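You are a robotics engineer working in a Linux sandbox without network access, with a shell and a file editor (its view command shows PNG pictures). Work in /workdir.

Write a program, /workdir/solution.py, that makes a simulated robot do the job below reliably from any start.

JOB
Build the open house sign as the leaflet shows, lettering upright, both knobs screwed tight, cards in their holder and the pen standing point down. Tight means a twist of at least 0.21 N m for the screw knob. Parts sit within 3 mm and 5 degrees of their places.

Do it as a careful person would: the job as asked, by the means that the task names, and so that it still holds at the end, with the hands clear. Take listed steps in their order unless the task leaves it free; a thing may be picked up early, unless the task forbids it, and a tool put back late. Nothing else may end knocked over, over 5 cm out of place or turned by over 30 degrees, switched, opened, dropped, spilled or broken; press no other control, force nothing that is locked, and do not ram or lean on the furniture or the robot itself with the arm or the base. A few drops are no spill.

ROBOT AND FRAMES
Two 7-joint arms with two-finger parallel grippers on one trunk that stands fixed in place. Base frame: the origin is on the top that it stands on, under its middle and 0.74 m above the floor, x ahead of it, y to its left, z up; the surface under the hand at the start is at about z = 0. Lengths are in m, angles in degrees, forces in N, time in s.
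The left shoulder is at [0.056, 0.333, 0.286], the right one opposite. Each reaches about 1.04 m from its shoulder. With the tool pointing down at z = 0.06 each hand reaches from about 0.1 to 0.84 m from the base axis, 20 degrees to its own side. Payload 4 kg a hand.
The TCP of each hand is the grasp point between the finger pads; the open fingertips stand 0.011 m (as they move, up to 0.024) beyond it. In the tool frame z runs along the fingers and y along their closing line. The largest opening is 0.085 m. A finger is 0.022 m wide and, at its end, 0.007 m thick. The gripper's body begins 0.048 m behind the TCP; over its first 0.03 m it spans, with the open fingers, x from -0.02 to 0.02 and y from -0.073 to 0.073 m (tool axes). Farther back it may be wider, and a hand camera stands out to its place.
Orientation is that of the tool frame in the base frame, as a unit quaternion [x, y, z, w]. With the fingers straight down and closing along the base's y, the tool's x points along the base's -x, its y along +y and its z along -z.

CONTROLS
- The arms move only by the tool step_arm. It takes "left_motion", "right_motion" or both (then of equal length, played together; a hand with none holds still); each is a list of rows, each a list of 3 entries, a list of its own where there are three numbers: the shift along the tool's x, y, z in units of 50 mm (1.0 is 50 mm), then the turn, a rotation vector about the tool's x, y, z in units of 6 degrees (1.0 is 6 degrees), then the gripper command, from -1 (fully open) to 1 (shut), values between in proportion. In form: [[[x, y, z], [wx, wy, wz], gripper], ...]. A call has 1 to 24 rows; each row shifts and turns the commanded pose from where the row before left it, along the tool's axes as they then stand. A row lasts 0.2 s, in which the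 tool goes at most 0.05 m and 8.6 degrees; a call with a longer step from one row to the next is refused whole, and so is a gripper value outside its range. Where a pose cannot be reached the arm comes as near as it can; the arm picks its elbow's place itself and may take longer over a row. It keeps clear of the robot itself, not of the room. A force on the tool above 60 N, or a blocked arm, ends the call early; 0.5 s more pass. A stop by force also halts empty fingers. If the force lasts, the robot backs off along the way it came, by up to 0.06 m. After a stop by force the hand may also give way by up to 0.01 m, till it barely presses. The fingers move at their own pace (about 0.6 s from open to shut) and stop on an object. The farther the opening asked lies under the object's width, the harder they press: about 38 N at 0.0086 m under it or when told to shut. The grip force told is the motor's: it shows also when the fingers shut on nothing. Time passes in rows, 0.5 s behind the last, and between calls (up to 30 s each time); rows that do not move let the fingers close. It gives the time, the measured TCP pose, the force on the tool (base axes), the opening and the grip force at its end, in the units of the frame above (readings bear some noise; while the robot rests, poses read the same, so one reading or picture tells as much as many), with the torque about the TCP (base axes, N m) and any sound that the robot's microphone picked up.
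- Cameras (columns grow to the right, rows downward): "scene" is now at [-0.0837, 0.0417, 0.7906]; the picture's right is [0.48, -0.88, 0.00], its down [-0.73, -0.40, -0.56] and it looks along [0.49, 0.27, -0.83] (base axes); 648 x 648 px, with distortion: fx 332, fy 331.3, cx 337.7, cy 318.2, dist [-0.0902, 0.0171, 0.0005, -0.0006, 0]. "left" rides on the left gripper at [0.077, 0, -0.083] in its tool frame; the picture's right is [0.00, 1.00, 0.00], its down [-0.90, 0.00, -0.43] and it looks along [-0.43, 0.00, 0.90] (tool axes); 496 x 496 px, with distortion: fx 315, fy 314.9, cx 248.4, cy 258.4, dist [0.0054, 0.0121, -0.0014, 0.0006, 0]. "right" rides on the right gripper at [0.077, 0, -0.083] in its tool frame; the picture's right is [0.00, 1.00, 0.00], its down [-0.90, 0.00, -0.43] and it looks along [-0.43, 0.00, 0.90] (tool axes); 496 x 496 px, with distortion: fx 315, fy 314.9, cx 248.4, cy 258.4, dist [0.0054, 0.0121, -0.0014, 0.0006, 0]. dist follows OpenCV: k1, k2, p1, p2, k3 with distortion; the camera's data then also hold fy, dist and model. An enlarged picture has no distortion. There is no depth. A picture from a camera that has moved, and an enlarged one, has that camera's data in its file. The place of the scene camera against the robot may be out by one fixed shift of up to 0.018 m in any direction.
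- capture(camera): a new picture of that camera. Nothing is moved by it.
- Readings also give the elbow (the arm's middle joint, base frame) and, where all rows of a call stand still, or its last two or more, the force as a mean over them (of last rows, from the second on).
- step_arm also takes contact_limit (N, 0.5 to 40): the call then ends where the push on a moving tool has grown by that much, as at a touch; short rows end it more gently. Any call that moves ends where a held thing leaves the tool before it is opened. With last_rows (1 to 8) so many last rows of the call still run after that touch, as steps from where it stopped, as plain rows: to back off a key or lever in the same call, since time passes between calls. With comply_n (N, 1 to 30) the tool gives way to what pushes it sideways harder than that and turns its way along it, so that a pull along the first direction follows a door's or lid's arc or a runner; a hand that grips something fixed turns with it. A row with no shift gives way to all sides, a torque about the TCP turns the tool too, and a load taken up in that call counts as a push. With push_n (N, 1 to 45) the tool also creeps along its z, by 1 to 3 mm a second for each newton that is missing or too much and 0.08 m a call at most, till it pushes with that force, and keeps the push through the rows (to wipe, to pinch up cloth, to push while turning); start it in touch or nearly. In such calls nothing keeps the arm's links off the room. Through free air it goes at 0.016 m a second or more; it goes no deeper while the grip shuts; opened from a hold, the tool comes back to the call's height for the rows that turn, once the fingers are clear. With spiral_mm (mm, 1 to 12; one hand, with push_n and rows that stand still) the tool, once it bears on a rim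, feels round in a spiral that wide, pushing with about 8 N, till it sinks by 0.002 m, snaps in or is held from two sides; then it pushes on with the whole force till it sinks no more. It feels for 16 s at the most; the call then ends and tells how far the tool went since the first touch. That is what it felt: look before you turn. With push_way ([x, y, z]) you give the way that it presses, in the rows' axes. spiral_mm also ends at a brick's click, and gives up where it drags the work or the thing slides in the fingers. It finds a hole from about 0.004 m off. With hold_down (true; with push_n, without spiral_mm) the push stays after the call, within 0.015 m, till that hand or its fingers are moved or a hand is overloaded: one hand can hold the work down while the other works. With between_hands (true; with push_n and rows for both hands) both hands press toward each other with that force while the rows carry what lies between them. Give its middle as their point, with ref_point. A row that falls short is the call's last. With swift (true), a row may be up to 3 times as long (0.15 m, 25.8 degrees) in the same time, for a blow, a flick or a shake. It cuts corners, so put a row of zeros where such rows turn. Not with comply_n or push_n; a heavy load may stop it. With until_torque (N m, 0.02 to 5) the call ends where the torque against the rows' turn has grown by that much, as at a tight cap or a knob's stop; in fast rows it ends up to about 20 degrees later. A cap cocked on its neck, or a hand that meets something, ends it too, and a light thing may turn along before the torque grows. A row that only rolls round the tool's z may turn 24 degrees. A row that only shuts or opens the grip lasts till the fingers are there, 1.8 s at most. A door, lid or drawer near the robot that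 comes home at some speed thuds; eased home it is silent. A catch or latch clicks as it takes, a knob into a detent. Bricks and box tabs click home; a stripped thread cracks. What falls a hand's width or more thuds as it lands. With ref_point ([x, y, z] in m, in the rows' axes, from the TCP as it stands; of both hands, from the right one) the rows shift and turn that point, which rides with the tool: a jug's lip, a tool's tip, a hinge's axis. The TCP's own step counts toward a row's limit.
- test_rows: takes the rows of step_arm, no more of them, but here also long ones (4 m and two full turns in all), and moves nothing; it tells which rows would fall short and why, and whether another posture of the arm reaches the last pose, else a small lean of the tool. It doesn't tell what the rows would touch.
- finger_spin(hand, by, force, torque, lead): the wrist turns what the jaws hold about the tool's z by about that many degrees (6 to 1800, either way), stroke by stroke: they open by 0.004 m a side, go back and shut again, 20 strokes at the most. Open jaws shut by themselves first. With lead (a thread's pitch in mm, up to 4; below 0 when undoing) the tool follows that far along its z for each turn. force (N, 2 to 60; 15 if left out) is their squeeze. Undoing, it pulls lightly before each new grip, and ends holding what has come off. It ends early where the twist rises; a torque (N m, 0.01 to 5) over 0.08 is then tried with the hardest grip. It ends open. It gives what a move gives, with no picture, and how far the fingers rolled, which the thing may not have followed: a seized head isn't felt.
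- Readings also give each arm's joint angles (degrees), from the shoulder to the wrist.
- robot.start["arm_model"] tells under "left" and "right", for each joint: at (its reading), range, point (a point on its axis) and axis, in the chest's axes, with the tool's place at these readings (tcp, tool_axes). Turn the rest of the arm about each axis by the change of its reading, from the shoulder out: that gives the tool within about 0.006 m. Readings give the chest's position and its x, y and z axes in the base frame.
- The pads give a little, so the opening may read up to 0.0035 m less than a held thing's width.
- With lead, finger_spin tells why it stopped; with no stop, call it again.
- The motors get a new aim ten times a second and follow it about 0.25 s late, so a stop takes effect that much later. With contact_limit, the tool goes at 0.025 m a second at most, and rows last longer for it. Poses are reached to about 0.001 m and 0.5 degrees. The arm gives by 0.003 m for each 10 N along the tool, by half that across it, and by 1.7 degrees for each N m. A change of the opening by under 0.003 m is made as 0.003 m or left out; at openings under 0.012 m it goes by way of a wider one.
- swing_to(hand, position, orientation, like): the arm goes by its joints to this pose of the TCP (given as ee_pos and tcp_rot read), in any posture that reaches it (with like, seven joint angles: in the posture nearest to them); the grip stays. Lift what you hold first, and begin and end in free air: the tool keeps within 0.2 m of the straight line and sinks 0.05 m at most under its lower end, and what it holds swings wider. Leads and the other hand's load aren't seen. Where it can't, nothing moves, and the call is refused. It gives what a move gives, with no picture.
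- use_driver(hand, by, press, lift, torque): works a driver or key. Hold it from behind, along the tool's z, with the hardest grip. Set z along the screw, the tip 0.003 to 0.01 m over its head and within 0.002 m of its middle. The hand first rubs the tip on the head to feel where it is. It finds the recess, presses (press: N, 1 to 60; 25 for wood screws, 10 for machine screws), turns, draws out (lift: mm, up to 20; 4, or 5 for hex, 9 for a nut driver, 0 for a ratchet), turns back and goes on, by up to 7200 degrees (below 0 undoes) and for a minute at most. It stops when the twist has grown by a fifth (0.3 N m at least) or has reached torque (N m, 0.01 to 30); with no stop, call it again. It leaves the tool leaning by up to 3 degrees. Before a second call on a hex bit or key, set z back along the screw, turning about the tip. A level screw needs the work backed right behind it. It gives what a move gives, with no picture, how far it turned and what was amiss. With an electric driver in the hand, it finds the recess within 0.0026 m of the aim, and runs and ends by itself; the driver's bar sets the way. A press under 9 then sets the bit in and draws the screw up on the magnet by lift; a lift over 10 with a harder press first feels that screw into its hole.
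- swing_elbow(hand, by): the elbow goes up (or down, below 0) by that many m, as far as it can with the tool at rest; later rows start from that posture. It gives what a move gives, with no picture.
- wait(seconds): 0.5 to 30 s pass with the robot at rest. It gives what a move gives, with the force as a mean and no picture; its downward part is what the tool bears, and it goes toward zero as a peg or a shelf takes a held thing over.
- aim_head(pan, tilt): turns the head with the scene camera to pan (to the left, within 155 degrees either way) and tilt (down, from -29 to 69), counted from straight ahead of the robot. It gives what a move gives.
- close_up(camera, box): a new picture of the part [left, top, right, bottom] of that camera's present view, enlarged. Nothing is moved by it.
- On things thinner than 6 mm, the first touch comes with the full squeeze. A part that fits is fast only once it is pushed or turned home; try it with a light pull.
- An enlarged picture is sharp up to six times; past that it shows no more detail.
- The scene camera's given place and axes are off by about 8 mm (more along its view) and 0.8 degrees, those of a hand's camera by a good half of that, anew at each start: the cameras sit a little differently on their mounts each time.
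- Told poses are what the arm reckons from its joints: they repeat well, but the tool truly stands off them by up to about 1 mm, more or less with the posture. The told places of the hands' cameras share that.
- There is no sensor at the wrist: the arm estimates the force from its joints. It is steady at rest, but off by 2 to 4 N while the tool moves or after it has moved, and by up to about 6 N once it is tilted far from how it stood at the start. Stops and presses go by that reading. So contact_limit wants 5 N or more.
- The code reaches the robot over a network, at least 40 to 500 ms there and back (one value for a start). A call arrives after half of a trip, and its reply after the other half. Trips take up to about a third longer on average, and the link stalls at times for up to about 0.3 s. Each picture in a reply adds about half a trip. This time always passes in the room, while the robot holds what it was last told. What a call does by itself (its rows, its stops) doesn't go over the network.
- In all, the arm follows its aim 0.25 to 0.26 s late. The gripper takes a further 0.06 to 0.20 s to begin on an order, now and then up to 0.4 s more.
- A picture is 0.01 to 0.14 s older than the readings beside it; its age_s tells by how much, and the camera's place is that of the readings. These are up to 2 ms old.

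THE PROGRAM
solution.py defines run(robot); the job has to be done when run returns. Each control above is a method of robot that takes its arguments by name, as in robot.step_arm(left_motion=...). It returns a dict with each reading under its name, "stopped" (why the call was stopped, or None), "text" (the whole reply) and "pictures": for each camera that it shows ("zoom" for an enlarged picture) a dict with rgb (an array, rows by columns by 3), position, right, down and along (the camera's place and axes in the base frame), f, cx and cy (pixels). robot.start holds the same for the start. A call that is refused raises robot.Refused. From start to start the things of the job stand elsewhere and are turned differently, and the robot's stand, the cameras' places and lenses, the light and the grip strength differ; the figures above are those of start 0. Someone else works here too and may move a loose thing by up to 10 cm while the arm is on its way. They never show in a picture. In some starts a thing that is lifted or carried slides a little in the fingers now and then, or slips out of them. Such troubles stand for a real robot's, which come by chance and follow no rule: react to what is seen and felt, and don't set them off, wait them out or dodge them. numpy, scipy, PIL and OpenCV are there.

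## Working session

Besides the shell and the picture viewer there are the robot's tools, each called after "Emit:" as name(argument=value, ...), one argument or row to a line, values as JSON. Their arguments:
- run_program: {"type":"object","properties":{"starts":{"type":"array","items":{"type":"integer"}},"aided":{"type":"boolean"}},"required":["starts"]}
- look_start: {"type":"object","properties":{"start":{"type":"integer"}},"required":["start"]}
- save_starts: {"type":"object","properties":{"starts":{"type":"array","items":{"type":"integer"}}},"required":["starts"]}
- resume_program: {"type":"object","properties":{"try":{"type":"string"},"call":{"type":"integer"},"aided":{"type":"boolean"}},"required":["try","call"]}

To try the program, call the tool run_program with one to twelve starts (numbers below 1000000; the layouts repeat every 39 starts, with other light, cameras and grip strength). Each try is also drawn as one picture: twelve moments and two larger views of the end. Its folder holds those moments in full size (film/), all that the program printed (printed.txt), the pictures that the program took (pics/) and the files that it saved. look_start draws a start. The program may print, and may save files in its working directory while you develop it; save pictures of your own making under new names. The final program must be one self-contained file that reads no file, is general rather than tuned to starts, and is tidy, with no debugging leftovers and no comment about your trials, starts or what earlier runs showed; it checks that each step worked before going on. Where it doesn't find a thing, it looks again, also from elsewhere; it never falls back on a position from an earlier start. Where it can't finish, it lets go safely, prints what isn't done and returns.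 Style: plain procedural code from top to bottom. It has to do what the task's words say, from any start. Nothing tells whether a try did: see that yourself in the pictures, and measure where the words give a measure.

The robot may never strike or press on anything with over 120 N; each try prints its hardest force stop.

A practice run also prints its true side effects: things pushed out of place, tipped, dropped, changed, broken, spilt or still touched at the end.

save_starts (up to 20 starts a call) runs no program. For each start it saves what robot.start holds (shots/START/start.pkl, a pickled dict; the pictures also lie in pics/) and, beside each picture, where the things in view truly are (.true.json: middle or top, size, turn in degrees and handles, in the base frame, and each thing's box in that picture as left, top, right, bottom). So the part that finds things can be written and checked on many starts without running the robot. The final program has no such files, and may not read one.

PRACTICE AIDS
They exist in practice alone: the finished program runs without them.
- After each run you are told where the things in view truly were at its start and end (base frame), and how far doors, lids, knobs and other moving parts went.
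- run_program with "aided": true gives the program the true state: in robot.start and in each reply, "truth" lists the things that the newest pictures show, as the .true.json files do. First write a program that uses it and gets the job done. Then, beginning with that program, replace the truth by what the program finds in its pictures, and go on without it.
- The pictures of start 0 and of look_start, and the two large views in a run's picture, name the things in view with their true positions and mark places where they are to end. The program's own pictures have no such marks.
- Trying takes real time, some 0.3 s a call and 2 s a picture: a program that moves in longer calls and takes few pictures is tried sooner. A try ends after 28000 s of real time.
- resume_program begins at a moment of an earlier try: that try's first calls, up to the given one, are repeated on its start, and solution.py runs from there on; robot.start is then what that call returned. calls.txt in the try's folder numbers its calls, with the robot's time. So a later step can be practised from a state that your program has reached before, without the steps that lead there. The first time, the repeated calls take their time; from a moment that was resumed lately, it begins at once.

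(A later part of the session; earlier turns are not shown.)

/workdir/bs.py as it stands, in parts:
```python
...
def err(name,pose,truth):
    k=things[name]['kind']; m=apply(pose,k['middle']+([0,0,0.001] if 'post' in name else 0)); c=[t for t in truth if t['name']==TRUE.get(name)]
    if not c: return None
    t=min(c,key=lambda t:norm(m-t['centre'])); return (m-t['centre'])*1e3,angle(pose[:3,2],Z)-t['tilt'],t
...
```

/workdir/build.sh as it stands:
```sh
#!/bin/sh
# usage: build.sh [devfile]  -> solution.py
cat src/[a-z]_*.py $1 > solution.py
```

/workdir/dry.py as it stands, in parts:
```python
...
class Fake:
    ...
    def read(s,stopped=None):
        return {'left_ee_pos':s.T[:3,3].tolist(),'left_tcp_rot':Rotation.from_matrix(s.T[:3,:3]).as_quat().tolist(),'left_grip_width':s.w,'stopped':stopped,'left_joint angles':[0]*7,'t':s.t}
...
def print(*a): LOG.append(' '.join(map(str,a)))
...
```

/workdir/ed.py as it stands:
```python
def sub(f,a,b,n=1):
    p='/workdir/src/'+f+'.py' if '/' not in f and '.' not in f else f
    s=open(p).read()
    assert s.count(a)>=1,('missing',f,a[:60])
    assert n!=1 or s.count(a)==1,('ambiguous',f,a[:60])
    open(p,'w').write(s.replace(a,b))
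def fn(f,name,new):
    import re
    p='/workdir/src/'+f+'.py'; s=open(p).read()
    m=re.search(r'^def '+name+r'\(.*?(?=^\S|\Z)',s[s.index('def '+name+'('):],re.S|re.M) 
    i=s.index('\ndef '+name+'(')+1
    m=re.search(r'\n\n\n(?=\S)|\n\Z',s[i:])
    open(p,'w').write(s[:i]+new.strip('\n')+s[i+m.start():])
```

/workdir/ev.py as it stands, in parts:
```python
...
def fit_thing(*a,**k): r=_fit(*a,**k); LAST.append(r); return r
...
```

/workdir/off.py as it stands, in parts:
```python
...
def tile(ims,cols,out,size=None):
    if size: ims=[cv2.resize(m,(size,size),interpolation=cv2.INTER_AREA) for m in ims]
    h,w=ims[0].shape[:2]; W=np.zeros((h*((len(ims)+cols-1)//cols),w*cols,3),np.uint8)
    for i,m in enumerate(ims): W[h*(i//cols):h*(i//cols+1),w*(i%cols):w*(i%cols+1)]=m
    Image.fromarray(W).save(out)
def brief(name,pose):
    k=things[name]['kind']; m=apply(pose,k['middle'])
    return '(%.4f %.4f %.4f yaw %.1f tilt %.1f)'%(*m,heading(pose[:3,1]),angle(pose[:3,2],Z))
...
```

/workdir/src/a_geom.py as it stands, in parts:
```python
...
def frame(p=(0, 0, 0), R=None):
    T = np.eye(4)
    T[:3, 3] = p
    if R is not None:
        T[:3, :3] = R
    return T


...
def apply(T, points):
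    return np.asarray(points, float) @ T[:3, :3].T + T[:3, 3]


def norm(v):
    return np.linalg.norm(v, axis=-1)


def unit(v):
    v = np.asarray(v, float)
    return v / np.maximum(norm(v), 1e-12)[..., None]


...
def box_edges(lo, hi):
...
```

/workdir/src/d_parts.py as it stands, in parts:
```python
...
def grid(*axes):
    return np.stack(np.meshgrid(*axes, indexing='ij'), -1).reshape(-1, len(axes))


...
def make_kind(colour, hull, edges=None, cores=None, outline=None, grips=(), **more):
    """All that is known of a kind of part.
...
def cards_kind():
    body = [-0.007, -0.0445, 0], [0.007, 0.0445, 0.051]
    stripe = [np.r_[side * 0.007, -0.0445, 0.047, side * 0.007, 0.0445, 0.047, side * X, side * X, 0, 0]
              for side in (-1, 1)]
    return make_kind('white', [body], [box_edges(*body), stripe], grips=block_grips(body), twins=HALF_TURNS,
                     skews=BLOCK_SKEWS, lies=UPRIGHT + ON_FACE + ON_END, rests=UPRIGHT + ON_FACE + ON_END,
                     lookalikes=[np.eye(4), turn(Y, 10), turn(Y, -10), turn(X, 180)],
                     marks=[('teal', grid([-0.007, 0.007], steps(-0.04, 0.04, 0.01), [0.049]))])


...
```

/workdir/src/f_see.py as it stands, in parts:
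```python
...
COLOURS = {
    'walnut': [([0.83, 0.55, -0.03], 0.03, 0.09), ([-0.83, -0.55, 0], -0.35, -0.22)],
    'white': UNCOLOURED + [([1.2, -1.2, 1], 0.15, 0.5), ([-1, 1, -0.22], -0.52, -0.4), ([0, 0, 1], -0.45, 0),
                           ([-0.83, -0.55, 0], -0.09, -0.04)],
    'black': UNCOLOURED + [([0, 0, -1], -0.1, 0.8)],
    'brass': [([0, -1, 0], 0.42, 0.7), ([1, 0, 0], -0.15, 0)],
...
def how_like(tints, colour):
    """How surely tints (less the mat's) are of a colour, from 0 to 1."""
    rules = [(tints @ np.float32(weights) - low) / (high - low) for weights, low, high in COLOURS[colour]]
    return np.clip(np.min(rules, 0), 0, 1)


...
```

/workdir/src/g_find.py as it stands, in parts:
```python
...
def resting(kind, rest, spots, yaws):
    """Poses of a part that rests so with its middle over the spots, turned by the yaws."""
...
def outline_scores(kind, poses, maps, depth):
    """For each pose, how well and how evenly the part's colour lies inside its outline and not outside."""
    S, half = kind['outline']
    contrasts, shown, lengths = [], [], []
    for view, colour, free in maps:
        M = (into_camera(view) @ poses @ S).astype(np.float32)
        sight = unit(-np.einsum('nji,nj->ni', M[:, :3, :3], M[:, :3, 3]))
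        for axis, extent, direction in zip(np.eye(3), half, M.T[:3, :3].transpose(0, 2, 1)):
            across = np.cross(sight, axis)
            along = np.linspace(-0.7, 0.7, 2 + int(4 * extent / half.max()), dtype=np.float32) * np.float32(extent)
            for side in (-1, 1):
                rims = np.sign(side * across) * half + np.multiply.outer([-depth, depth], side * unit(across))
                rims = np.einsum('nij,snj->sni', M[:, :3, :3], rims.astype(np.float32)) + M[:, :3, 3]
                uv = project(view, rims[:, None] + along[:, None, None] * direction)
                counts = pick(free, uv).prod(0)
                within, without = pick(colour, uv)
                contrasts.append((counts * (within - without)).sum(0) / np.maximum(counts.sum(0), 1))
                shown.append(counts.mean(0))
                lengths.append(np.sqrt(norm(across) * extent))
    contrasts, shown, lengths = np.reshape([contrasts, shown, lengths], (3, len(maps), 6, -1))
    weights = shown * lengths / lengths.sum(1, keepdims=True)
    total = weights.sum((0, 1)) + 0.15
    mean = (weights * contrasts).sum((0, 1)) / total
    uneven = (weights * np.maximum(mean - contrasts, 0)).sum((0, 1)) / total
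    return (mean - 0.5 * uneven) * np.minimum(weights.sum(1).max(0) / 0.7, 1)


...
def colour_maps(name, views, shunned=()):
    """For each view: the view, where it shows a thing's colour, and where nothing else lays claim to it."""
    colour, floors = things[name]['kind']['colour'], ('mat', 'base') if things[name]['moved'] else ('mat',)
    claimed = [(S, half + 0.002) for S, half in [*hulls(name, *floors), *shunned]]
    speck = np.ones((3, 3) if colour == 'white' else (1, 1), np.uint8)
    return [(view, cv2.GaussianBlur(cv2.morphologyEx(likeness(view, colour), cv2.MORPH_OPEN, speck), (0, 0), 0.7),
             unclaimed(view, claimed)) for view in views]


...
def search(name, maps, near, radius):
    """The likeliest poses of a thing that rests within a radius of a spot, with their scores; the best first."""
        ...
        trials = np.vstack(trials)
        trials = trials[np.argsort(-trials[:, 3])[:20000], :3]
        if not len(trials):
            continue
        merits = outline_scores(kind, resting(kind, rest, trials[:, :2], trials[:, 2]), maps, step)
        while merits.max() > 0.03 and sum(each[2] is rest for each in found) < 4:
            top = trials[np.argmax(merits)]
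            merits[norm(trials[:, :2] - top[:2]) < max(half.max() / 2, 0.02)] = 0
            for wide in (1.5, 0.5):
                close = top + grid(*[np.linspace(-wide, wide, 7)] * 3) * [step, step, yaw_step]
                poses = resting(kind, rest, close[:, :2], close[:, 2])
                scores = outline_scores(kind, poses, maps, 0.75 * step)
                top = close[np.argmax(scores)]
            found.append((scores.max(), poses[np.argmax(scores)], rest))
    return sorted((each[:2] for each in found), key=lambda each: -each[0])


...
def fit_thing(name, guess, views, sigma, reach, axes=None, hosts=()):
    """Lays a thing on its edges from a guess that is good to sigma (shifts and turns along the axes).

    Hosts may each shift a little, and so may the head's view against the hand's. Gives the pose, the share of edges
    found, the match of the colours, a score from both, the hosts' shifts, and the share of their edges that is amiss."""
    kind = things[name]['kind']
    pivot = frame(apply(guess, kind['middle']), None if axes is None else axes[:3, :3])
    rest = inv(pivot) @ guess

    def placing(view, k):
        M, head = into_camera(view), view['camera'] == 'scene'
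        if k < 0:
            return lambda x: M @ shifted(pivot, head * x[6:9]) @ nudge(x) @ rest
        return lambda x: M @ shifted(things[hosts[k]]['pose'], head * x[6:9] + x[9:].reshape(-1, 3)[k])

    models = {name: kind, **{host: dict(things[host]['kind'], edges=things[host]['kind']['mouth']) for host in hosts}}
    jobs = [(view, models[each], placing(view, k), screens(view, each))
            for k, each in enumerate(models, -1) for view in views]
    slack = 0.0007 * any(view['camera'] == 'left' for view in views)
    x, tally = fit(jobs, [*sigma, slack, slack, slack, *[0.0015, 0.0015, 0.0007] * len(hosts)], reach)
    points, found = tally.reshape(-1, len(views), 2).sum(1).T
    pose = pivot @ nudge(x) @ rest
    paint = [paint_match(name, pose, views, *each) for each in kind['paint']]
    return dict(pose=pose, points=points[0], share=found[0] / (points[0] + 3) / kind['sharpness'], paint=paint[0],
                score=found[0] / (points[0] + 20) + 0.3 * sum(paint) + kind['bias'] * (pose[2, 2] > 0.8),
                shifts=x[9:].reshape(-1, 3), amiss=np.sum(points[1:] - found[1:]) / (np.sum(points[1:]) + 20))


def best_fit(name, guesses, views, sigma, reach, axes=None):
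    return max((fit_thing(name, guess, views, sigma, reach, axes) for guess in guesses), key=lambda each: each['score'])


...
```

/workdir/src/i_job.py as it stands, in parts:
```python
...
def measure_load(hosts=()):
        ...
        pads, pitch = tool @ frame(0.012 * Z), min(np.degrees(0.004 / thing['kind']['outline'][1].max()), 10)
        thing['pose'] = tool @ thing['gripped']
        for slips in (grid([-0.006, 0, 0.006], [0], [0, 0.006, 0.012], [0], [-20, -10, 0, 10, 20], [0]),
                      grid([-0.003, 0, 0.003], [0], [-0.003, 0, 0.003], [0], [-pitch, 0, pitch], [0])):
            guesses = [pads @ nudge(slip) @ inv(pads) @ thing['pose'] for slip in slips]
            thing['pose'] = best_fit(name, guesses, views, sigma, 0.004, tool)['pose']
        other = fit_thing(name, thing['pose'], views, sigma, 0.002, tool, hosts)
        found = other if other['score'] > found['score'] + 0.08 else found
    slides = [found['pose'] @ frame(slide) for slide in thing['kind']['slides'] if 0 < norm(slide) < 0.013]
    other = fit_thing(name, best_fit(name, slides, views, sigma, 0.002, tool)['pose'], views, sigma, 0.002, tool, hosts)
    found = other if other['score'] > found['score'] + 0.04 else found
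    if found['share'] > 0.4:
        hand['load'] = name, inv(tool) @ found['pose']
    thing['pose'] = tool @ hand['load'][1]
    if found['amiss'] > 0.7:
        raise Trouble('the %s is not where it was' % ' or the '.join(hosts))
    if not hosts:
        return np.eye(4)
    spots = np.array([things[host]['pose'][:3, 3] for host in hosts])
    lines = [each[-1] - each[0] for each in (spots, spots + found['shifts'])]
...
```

View /workdir/a.png

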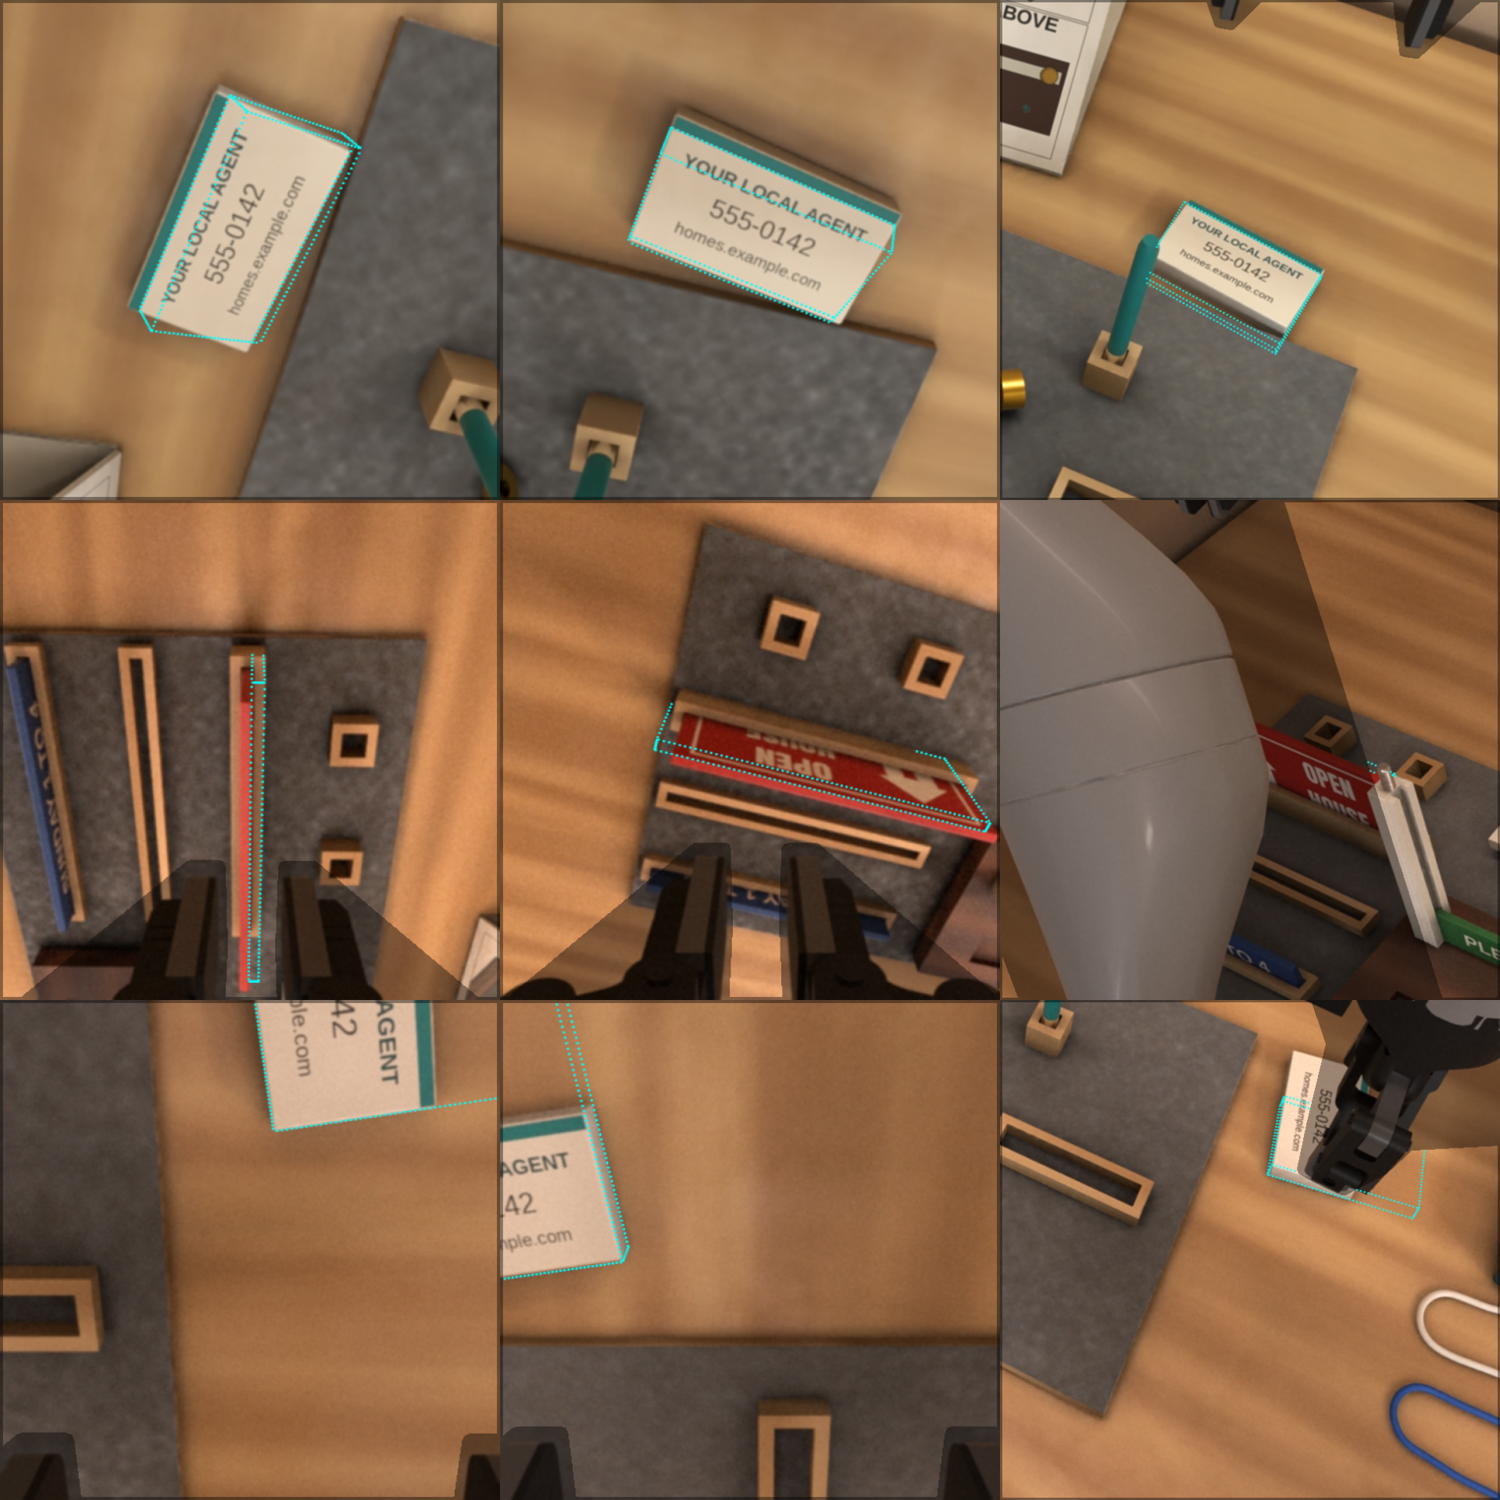

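```bash
cd /workdir && cat > t2.py <<'E'
import sys; A=sys.argv[1:]; sys.argv=['x']+A
src=open('/workdir/ev.py').read()
src=src.replace("    e0=err(","    P0=thing['pose'].copy(); e0=err(")
exec(src)
thing['pose']=P0; kind=thing['kind']; print('start',brief(name,P0))
maps=colour_maps(name,views)
found=search(name,maps,apply(P0,kind['middle']),0.05)
for s,p in found: print('%.2f'%s,brief(name,p))
tile([(np.dstack([c,c,f*.5])*255).astype(np.uint8) for v,c,f in maps],3,'a.png',500)
E
python t2.py 024_start41 cards 34 | tail -14; cp a.png a1.png;  python t2.py 024_start72 red 244 | tail -12;  cp a.png a2.png; python -c "
from PIL import Image
ims=[Image.open('/workdir/a%d.png'%i) for i in (1,2)]
W=Image.new('RGB',(1500,1000))
for i,m in enumerate(ims): W.paste(m,(0,500*i))
W.save('/workdir/a.png')"; ./lg 024_start41 24 90 | grep cards
```

```text
    (0.5313 0.0620 0.0184 yaw -93.3 tilt 154.1) sh 0.33 p 0.95 sc 0.66
start (0.5283 0.0649 0.0255 yaw -105.7 tilt 0.0)
0.62 (0.5240 0.0691 0.0070 yaw -100.0 tilt 90.0)
0.42 (0.5226 0.0635 0.0255 yaw 80.0 tilt 0.0)
0.37 (0.5283 0.0663 0.0255 yaw -117.5 tilt 0.0)
0.30 (0.5283 0.0479 0.0445 yaw 50.0 tilt 90.0)
0.29 (0.5070 0.0918 0.0070 yaw -17.5 tilt 90.0)
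0.28 (0.5269 0.0564 0.0255 yaw -127.5 tilt 0.0)
0.24 (0.5566 0.0833 0.0070 yaw 180.0 tilt 90.0)
0.24 (0.5425 0.0819 0.0445 yaw -107.5 tilt 90.0)
0.24 (0.5481 0.0394 0.0070 yaw 167.5 tilt 90.0)
0.23 (0.5396 0.0507 0.0445 yaw -25.0 tilt 90.0)
0.19 (0.5467 0.0224 0.0255 yaw 160.0 tilt 0.0)
0.15 (0.4759 0.0507 0.0525 yaw 97.5 tilt 90.0)
0.58 (0.3822 0.6894 0.0510 yaw 90.0 tilt 0.0)
0.36 (0.3822 0.7205 0.0510 yaw 90.0 tilt 0.0)
0.35 (0.3750 0.6345 0.1010 yaw 83.2 tilt 90.0)
0.35 (0.3846 0.7372 0.1010 yaw 74.4 tilt 90.0)
0.24 (0.4132 0.7253 0.1010 yaw 143.0 tilt 90.0)
0.23 (0.3201 0.7133 0.0510 yaw -146.4 tilt 0.0)
0.22 (0.3654 0.7993 0.0510 yaw 107.7 tilt 0.0)
0.21 (0.3033 0.6631 0.0110 yaw -22.7 tilt 90.0)
0.20 (0.3654 0.6703 0.0110 yaw 107.5 tilt 90.0)
0.19 (0.3033 0.7276 0.0110 yaw 17.0 tilt 90.0)
0.16 (0.3535 0.7109 0.0110 yaw -62.5 tilt 90.0)
0.14 (0.4299 0.7491 0.1010 yaw 92.1 tilt 90.0)
 38 93.0 fit cards pic 34 n 3 sh 0.27 p 0.84 (0.5221 0.0641 0.0255 y79.7 t0.0) err[-8.9 0.1 18.5] T[y81 t90] 
 42 100.6 fit cards pic 41 n 4 sh 0.47 p 0.78 (0.5166 0.0628 0.0255 y84.1 t0.0) err[-14.4 -1.2 18.5] T[y81 t90] 
 42 100.6 spot cards (0.5166 0.0628 0.0255 y84.1 t0.0) err[-14.4 -1.2 18.5] T[y81 t90] 0.4s
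 49 109.3 fit cards pic 45 n 3 sh 0.28 p 0.85 (0.5227 0.0651 0.0255 y-100.4 t0.0) err[-8.3 1.1 18.5] T[y81 t90] 
 59 130.9 spot cards (0.5270 0.0634 0.0070 y-178.1 t90.0) err[-4. -0.6 0. ] T[y81 t90] 0.8s
 67 146.5 fit cards pic 63 n 3 sh 0.38 p 0.81 (0.5220 0.0650 0.0070 y171.0 t90.0) err[-9. 1. 0.] T[y81 t90] 
 79 172.2 spot cards (0.5422 0.5995 0.0445 y-175.3 t90.0) err[ 11.2 535.5 37.5] T[y81 t90] 0.9s
 86 181.6 fit cards pic 82 n 3 sh 0.25 p 0.37 (0.5207 0.5563 0.0070 y-179.8 t90.0) err[-10.3 492.3 0. ] T[y81 t90] 
```

View /workdir/a.png

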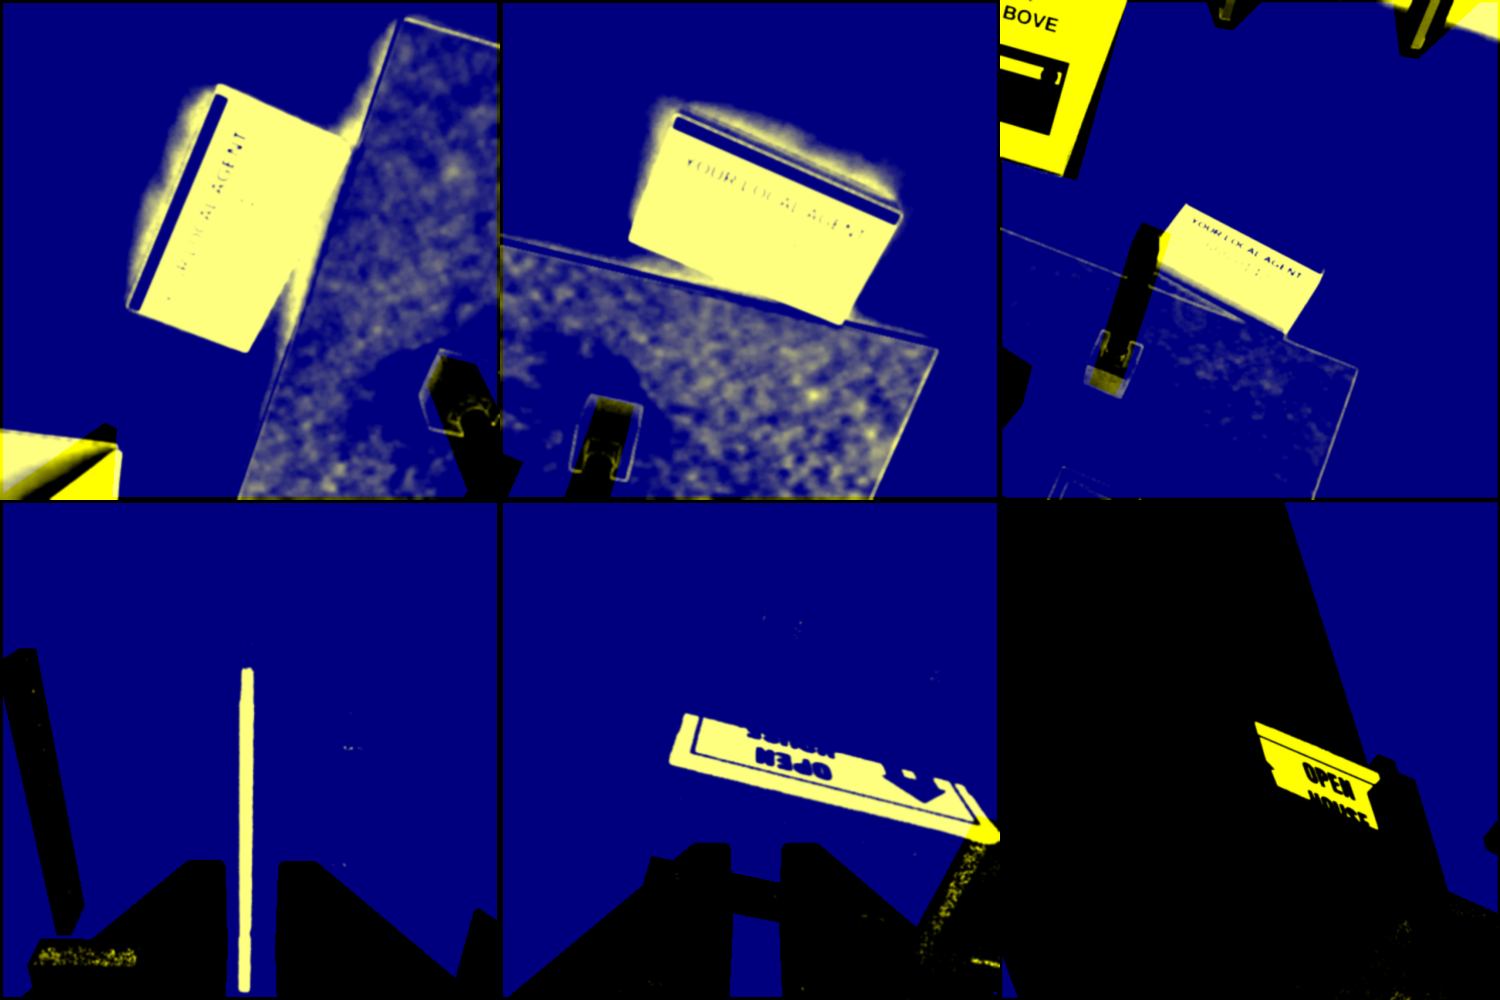

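```bash
cd /workdir && python - <<'E'
from ed import *
sub('g_find',"""            for side in (-1, 1):
                rims = np.sign(side * across) * half + np.multiply.outer([-depth, depth], side * unit(across))
""","""            depths = np.clip([[-depth], [depth]], -np.abs(unit(across)) @ half, None)[..., None]
            for side in (-1, 1):
                rims = np.sign(side * across) * half + depths * side * unit(across)
""")
sub('g_find',"""            for wide in (1.5, 0.5):
                close = top + grid(*[np.linspace(-wide, wide, 7)] * 3) * [step, step, yaw_step]
                poses = resting(kind, rest, close[:, :2], close[:, 2])
                scores = outline_scores(kind, poses, maps, 0.75 * step)
""","""            for wide, depth in ((1.5, 0.75 * step), (0.5, min(0.75 * step, 0.002 + 0.04 * half.max()))):
                close = top + grid(*[np.linspace(-wide, wide, 7)] * 3) * [step, step, yaw_step]
                poses = resting(kind, rest, close[:, :2], close[:, 2])
                scores = outline_scores(kind, poses, maps, depth)
""")
sub('g_find',"speck = np.ones((3, 3) if colour == 'white' else (1, 1), np.uint8)","speck = np.ones((3, 3) if 'white' in colour else (1, 1), np.uint8)")
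sub('f_see','''    """How surely tints (less the mat's) are of a colour, from 0 to 1."""
    rules = [(tints @ np.float32(weights) - low) / (high - low) for weights, low, high in COLOURS[colour]]
    return np.clip(np.min(rules, 0), 0, 1)''','''    """How surely tints (less the mat's) are of a colour, or of one of several, from 0 to 1."""
    rules = [np.min([(tints @ np.float32(weights) - low) / (high - low) for weights, low, high in COLOURS[each]], 0)
             for each in colour.split(' or ')]
    return np.clip(np.max(rules, 0), 0, 1)''')
sub('d_parts',"return make_kind('white', [body], [box_edges(*body), stripe]","return make_kind('white or teal', [body], [box_edges(*body), stripe]")
sub('g_find',"return dict(pose=pose, points=points[0], share","return dict(pose=pose, points=points[0], found=found[0], share")
sub('i_job',"""    slides = [found['pose'] @ frame(slide) for slide in thing['kind']['slides'] if 0 < norm(slide) < 0.013]
    other = fit_thing(name, best_fit(name, slides, views, sigma, 0.002, tool)['pose'], views, sigma, 0.002, tool, hosts)
    found = other if other['score'] > found['score'] + 0.04 else found
""","""    if hosts:
        slides = [found['pose'] @ frame(slide) for slide in thing['kind']['slides'] if 0 < norm(slide) < 0.013]
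        other = fit_thing(name, best_fit(name, slides, views, sigma, 0.002, tool)['pose'], views, sigma, 0.002, tool, hosts)
        found = other if other['score'] > found['score'] + 0.04 and other['found'] > found['found'] else found
""")
E
python t2.py 024_start41 cards 34 | head -10;  python t2.py 024_start72 red 244 | head -10; python ev.py 024_start41 knob 153; cat bs2.py | head -40
```

```text
024_41 INSP  34 cards       ok  sh 0.69 p 0.81 n 757 e0  18.7 err [-0.6 -0.1  0. ] tilt   0.0 yaw  -90.0   6.4s
{'name': 'business card pack', 'centre': [0.531, 0.064, 0.007], 'size': [0.089, 0.014, 0.051], 'yaw': 81.0, 'tilt': 90, 'foot_top_z': [0.0, 0.014]}
    (0.5304 0.0639 0.0070 yaw 81.0 tilt 90.0) sh 0.69 p 0.81 sc 1.21
    (0.5304 0.0639 0.0070 yaw 81.0 tilt 90.0) sh 0.69 p 0.81 sc 1.21
    (0.5304 0.0639 0.0070 yaw 81.0 tilt 90.0) sh 0.69 p 0.81 sc 1.21
    (0.5304 0.0639 0.0070 yaw 81.0 tilt 90.0) sh 0.69 p 0.81 sc 1.21
    (0.5299 0.0655 0.0120 yaw 81.2 tilt 100.6) sh 0.50 p 0.97 sc 1.07
start (0.5283 0.0649 0.0255 yaw -105.7 tilt 0.0)
0.57 (0.5340 0.0649 0.0070 yaw -97.5 tilt 90.0)
0.55 (0.5269 0.0649 0.0070 yaw 82.5 tilt 90.0)
024_72 INSP 244 red panel   ok  sh 0.85 p 0.91 n 294 e0  47.2 err [-0.8 -0.3 -0. ] tilt   0.0 yaw    0.0   2.2s
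{'name': 'red sign panel', 'centre': [0.39, 0.695, 0.051], 'size': [0.186, 0.006, 0.086], 'yaw': -90.0, 'tilt': 0, 'foot_top_z': [0.008, 0.094]}
    (0.3892 0.6947 0.0510 yaw -90.0 tilt 0.0) sh 0.85 p 0.91 sc 1.07
    (0.3892 0.6947 0.0510 yaw -90.0 tilt 0.0) sh 0.85 p 0.91 sc 1.07
    (0.3893 0.6861 0.0510 yaw -90.0 tilt 0.0) sh 0.74 p 0.95 sc 0.98
    (0.3893 0.6901 0.0510 yaw -90.0 tilt 0.0) sh 0.72 p 0.93 sc 0.96
    (0.3893 0.6834 0.0510 yaw -90.0 tilt 0.0) sh 0.69 p 0.93 sc 0.94
start (0.3941 0.7420 0.0510 yaw 91.9 tilt 0.0)
0.62 (0.3893 0.6918 0.0510 yaw -89.0 tilt 0.0)
0.40 (0.3893 0.7157 0.0510 yaw -89.0 tilt 0.0)
024_41 insp 153 first knob  NO  sh 0.68 p 0.94 n 193 e0   1.0 err [ 2.1  2.  -3.3] tilt  24.5 yaw    0.0  BAD 0.9s
{'name': 'screw knob', 'centre': [0.416, 0.02, 0.027], 'size': [0.03, 0.03, 0.037], 'yaw': -111.0, 'tilt': 0, 'foot_top_z': [0.008, 0.045]}
    (0.4181 0.0220 0.0237 yaw 61.2 tilt 24.5) sh 0.68 p 0.94 sc 0.75
    (0.4184 0.0228 0.0200 yaw 60.6 tilt 25.2) sh 0.67 p 0.95 sc 0.75
    (0.4181 0.0221 0.0237 yaw 61.7 tilt 23.9) sh 0.67 p 0.94 sc 0.74
    (0.4172 0.0206 0.0239 yaw 59.4 tilt 154.2) sh 0.64 p 0.94 sc 0.74
    (0.4169 0.0222 0.0235 yaw 89.4 tilt 25.3) sh 0.64 p 0.95 sc 0.73
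__name__='x'; exec(open('/workdir/bs.py').read())
openrun(sys.argv[1]); ids=sorted(VIEWS); fresh(); T=truth0()
far=[view_at(i) for i in ids[:3]]; near=[view_at(i) for i in ids[3:6]]; head=[view_at(i) for i in ids[6:8]]
look_around=lambda n:far
calibrate_hand_camera()
RACKED=['rail','first post','second post','red panel','green strip','blue strip','pen']
def report(tag):
    out=[]
    for n in list(things)[1:]:
        if n=='leaflet' or things[n]['pose'] is None: continue
        e=err(n,things[n]['pose'],T)
        out.append('%s %s'%(n.replace('first ','').replace('second ','')[:4],'?' if e is None else '%.1f'%norm(e[0])+('/%.0f'%e[1])*int(abs(e[1])>9 and 'knob' not in n)))
    print(RUN[-11:],tag,' '.join(out),flush=True)
def herr():
    # head error at test points against the truth, by fitting with true places
    return offset(lenses['scene']['error'])*[1e3,1e3,1e3,1,1,1]
spot('leaflet',far,things['mat']['pose'][:3,3],0.5)
calibrate('left',near+far,['base'],0.003,0.004,0.003)
calibrate('left',near+far,['mat','base'],0.002,0.001,0.002)
lenses['scene']=dict(error=np.eye(4),doubt=0.015,tint=None); lenses['scene']['tint']=mat_tint(head[:1])
for v in head: v.pop('walnut',None)
ok=calibrate_from_afar(head[1]); e0=herr()
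s1=calibrate('scene',head,['base','mat'],0.015,0.008,0); e1=herr()
lenses['scene']['tint']=mat_tint(head[:1])
for v in head: [v.pop(c,None) for c in COLOURS]
views=far+head[:1]
for n in ['leaflet']+RACKED: spot(n,views,things['mat']['pose'][:3,3],0.5); note_rack(n)
names=['base']+[n for n in RACKED if things[n]['pose'] is not None]
s2=calibrate('scene',near+far+head,names,0.008,0.006,0.003); e2=herr()
s3=calibrate('scene',near+far+head,names,0.004,0.002,0.002); e3=herr()
for n in LOOSE: spot(n,views,things['mat']['pose'][:3,3],0.5)
report('')
# reference: the head's error from true places
keep=lenses['scene']['error']
for n in names:
    e=err(n,things[n]['pose'],T)
    if e: things[n]['pose']=shifted(things[n]['pose'],-e[0]*1e-3*[1,1,0])
calibrate('scene',head,names,0.01,0.002,0); ref=lenses['scene']['error']
B=things['base']['pose']; P=apply(B,[[0,0,0],[.035,.098,.17],[.035,-.098,.17],[0,-.3,0]])
def miss(E):
```

View /workdir/a.png

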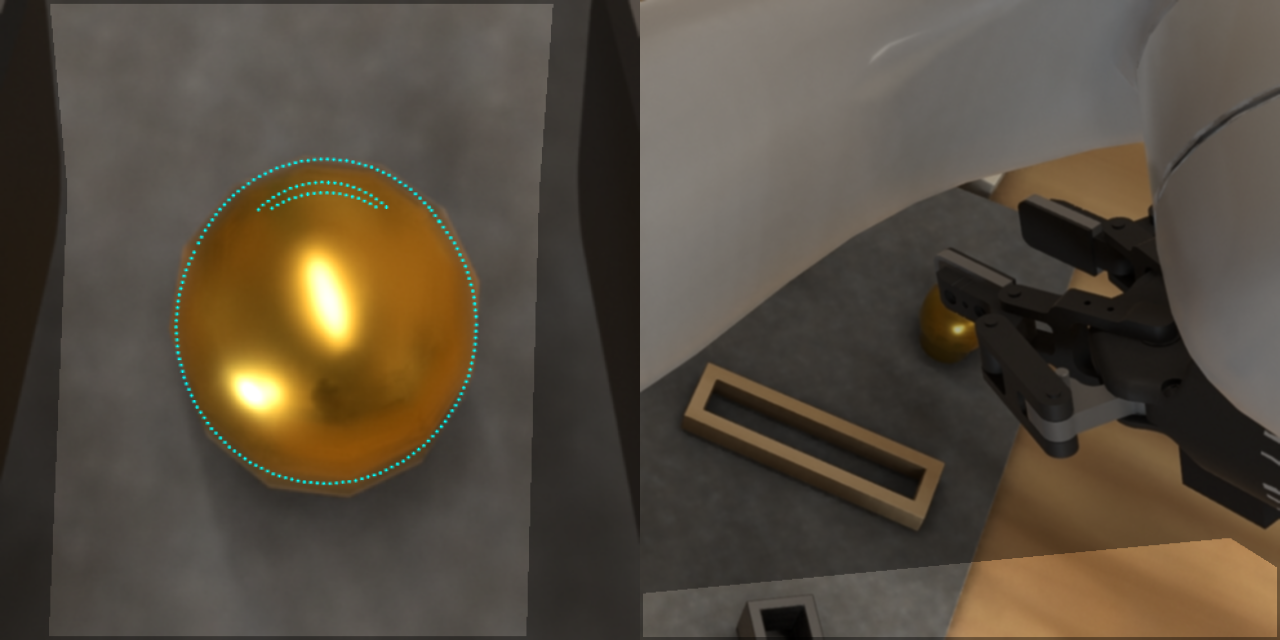

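```bash
cd /workdir && ./build.sh dev.py && python dry.py 1 13 && rm -rf src_026 && cp -r src src_026
```

```text
13 OK picks 13 t 396 cpu 7   
```

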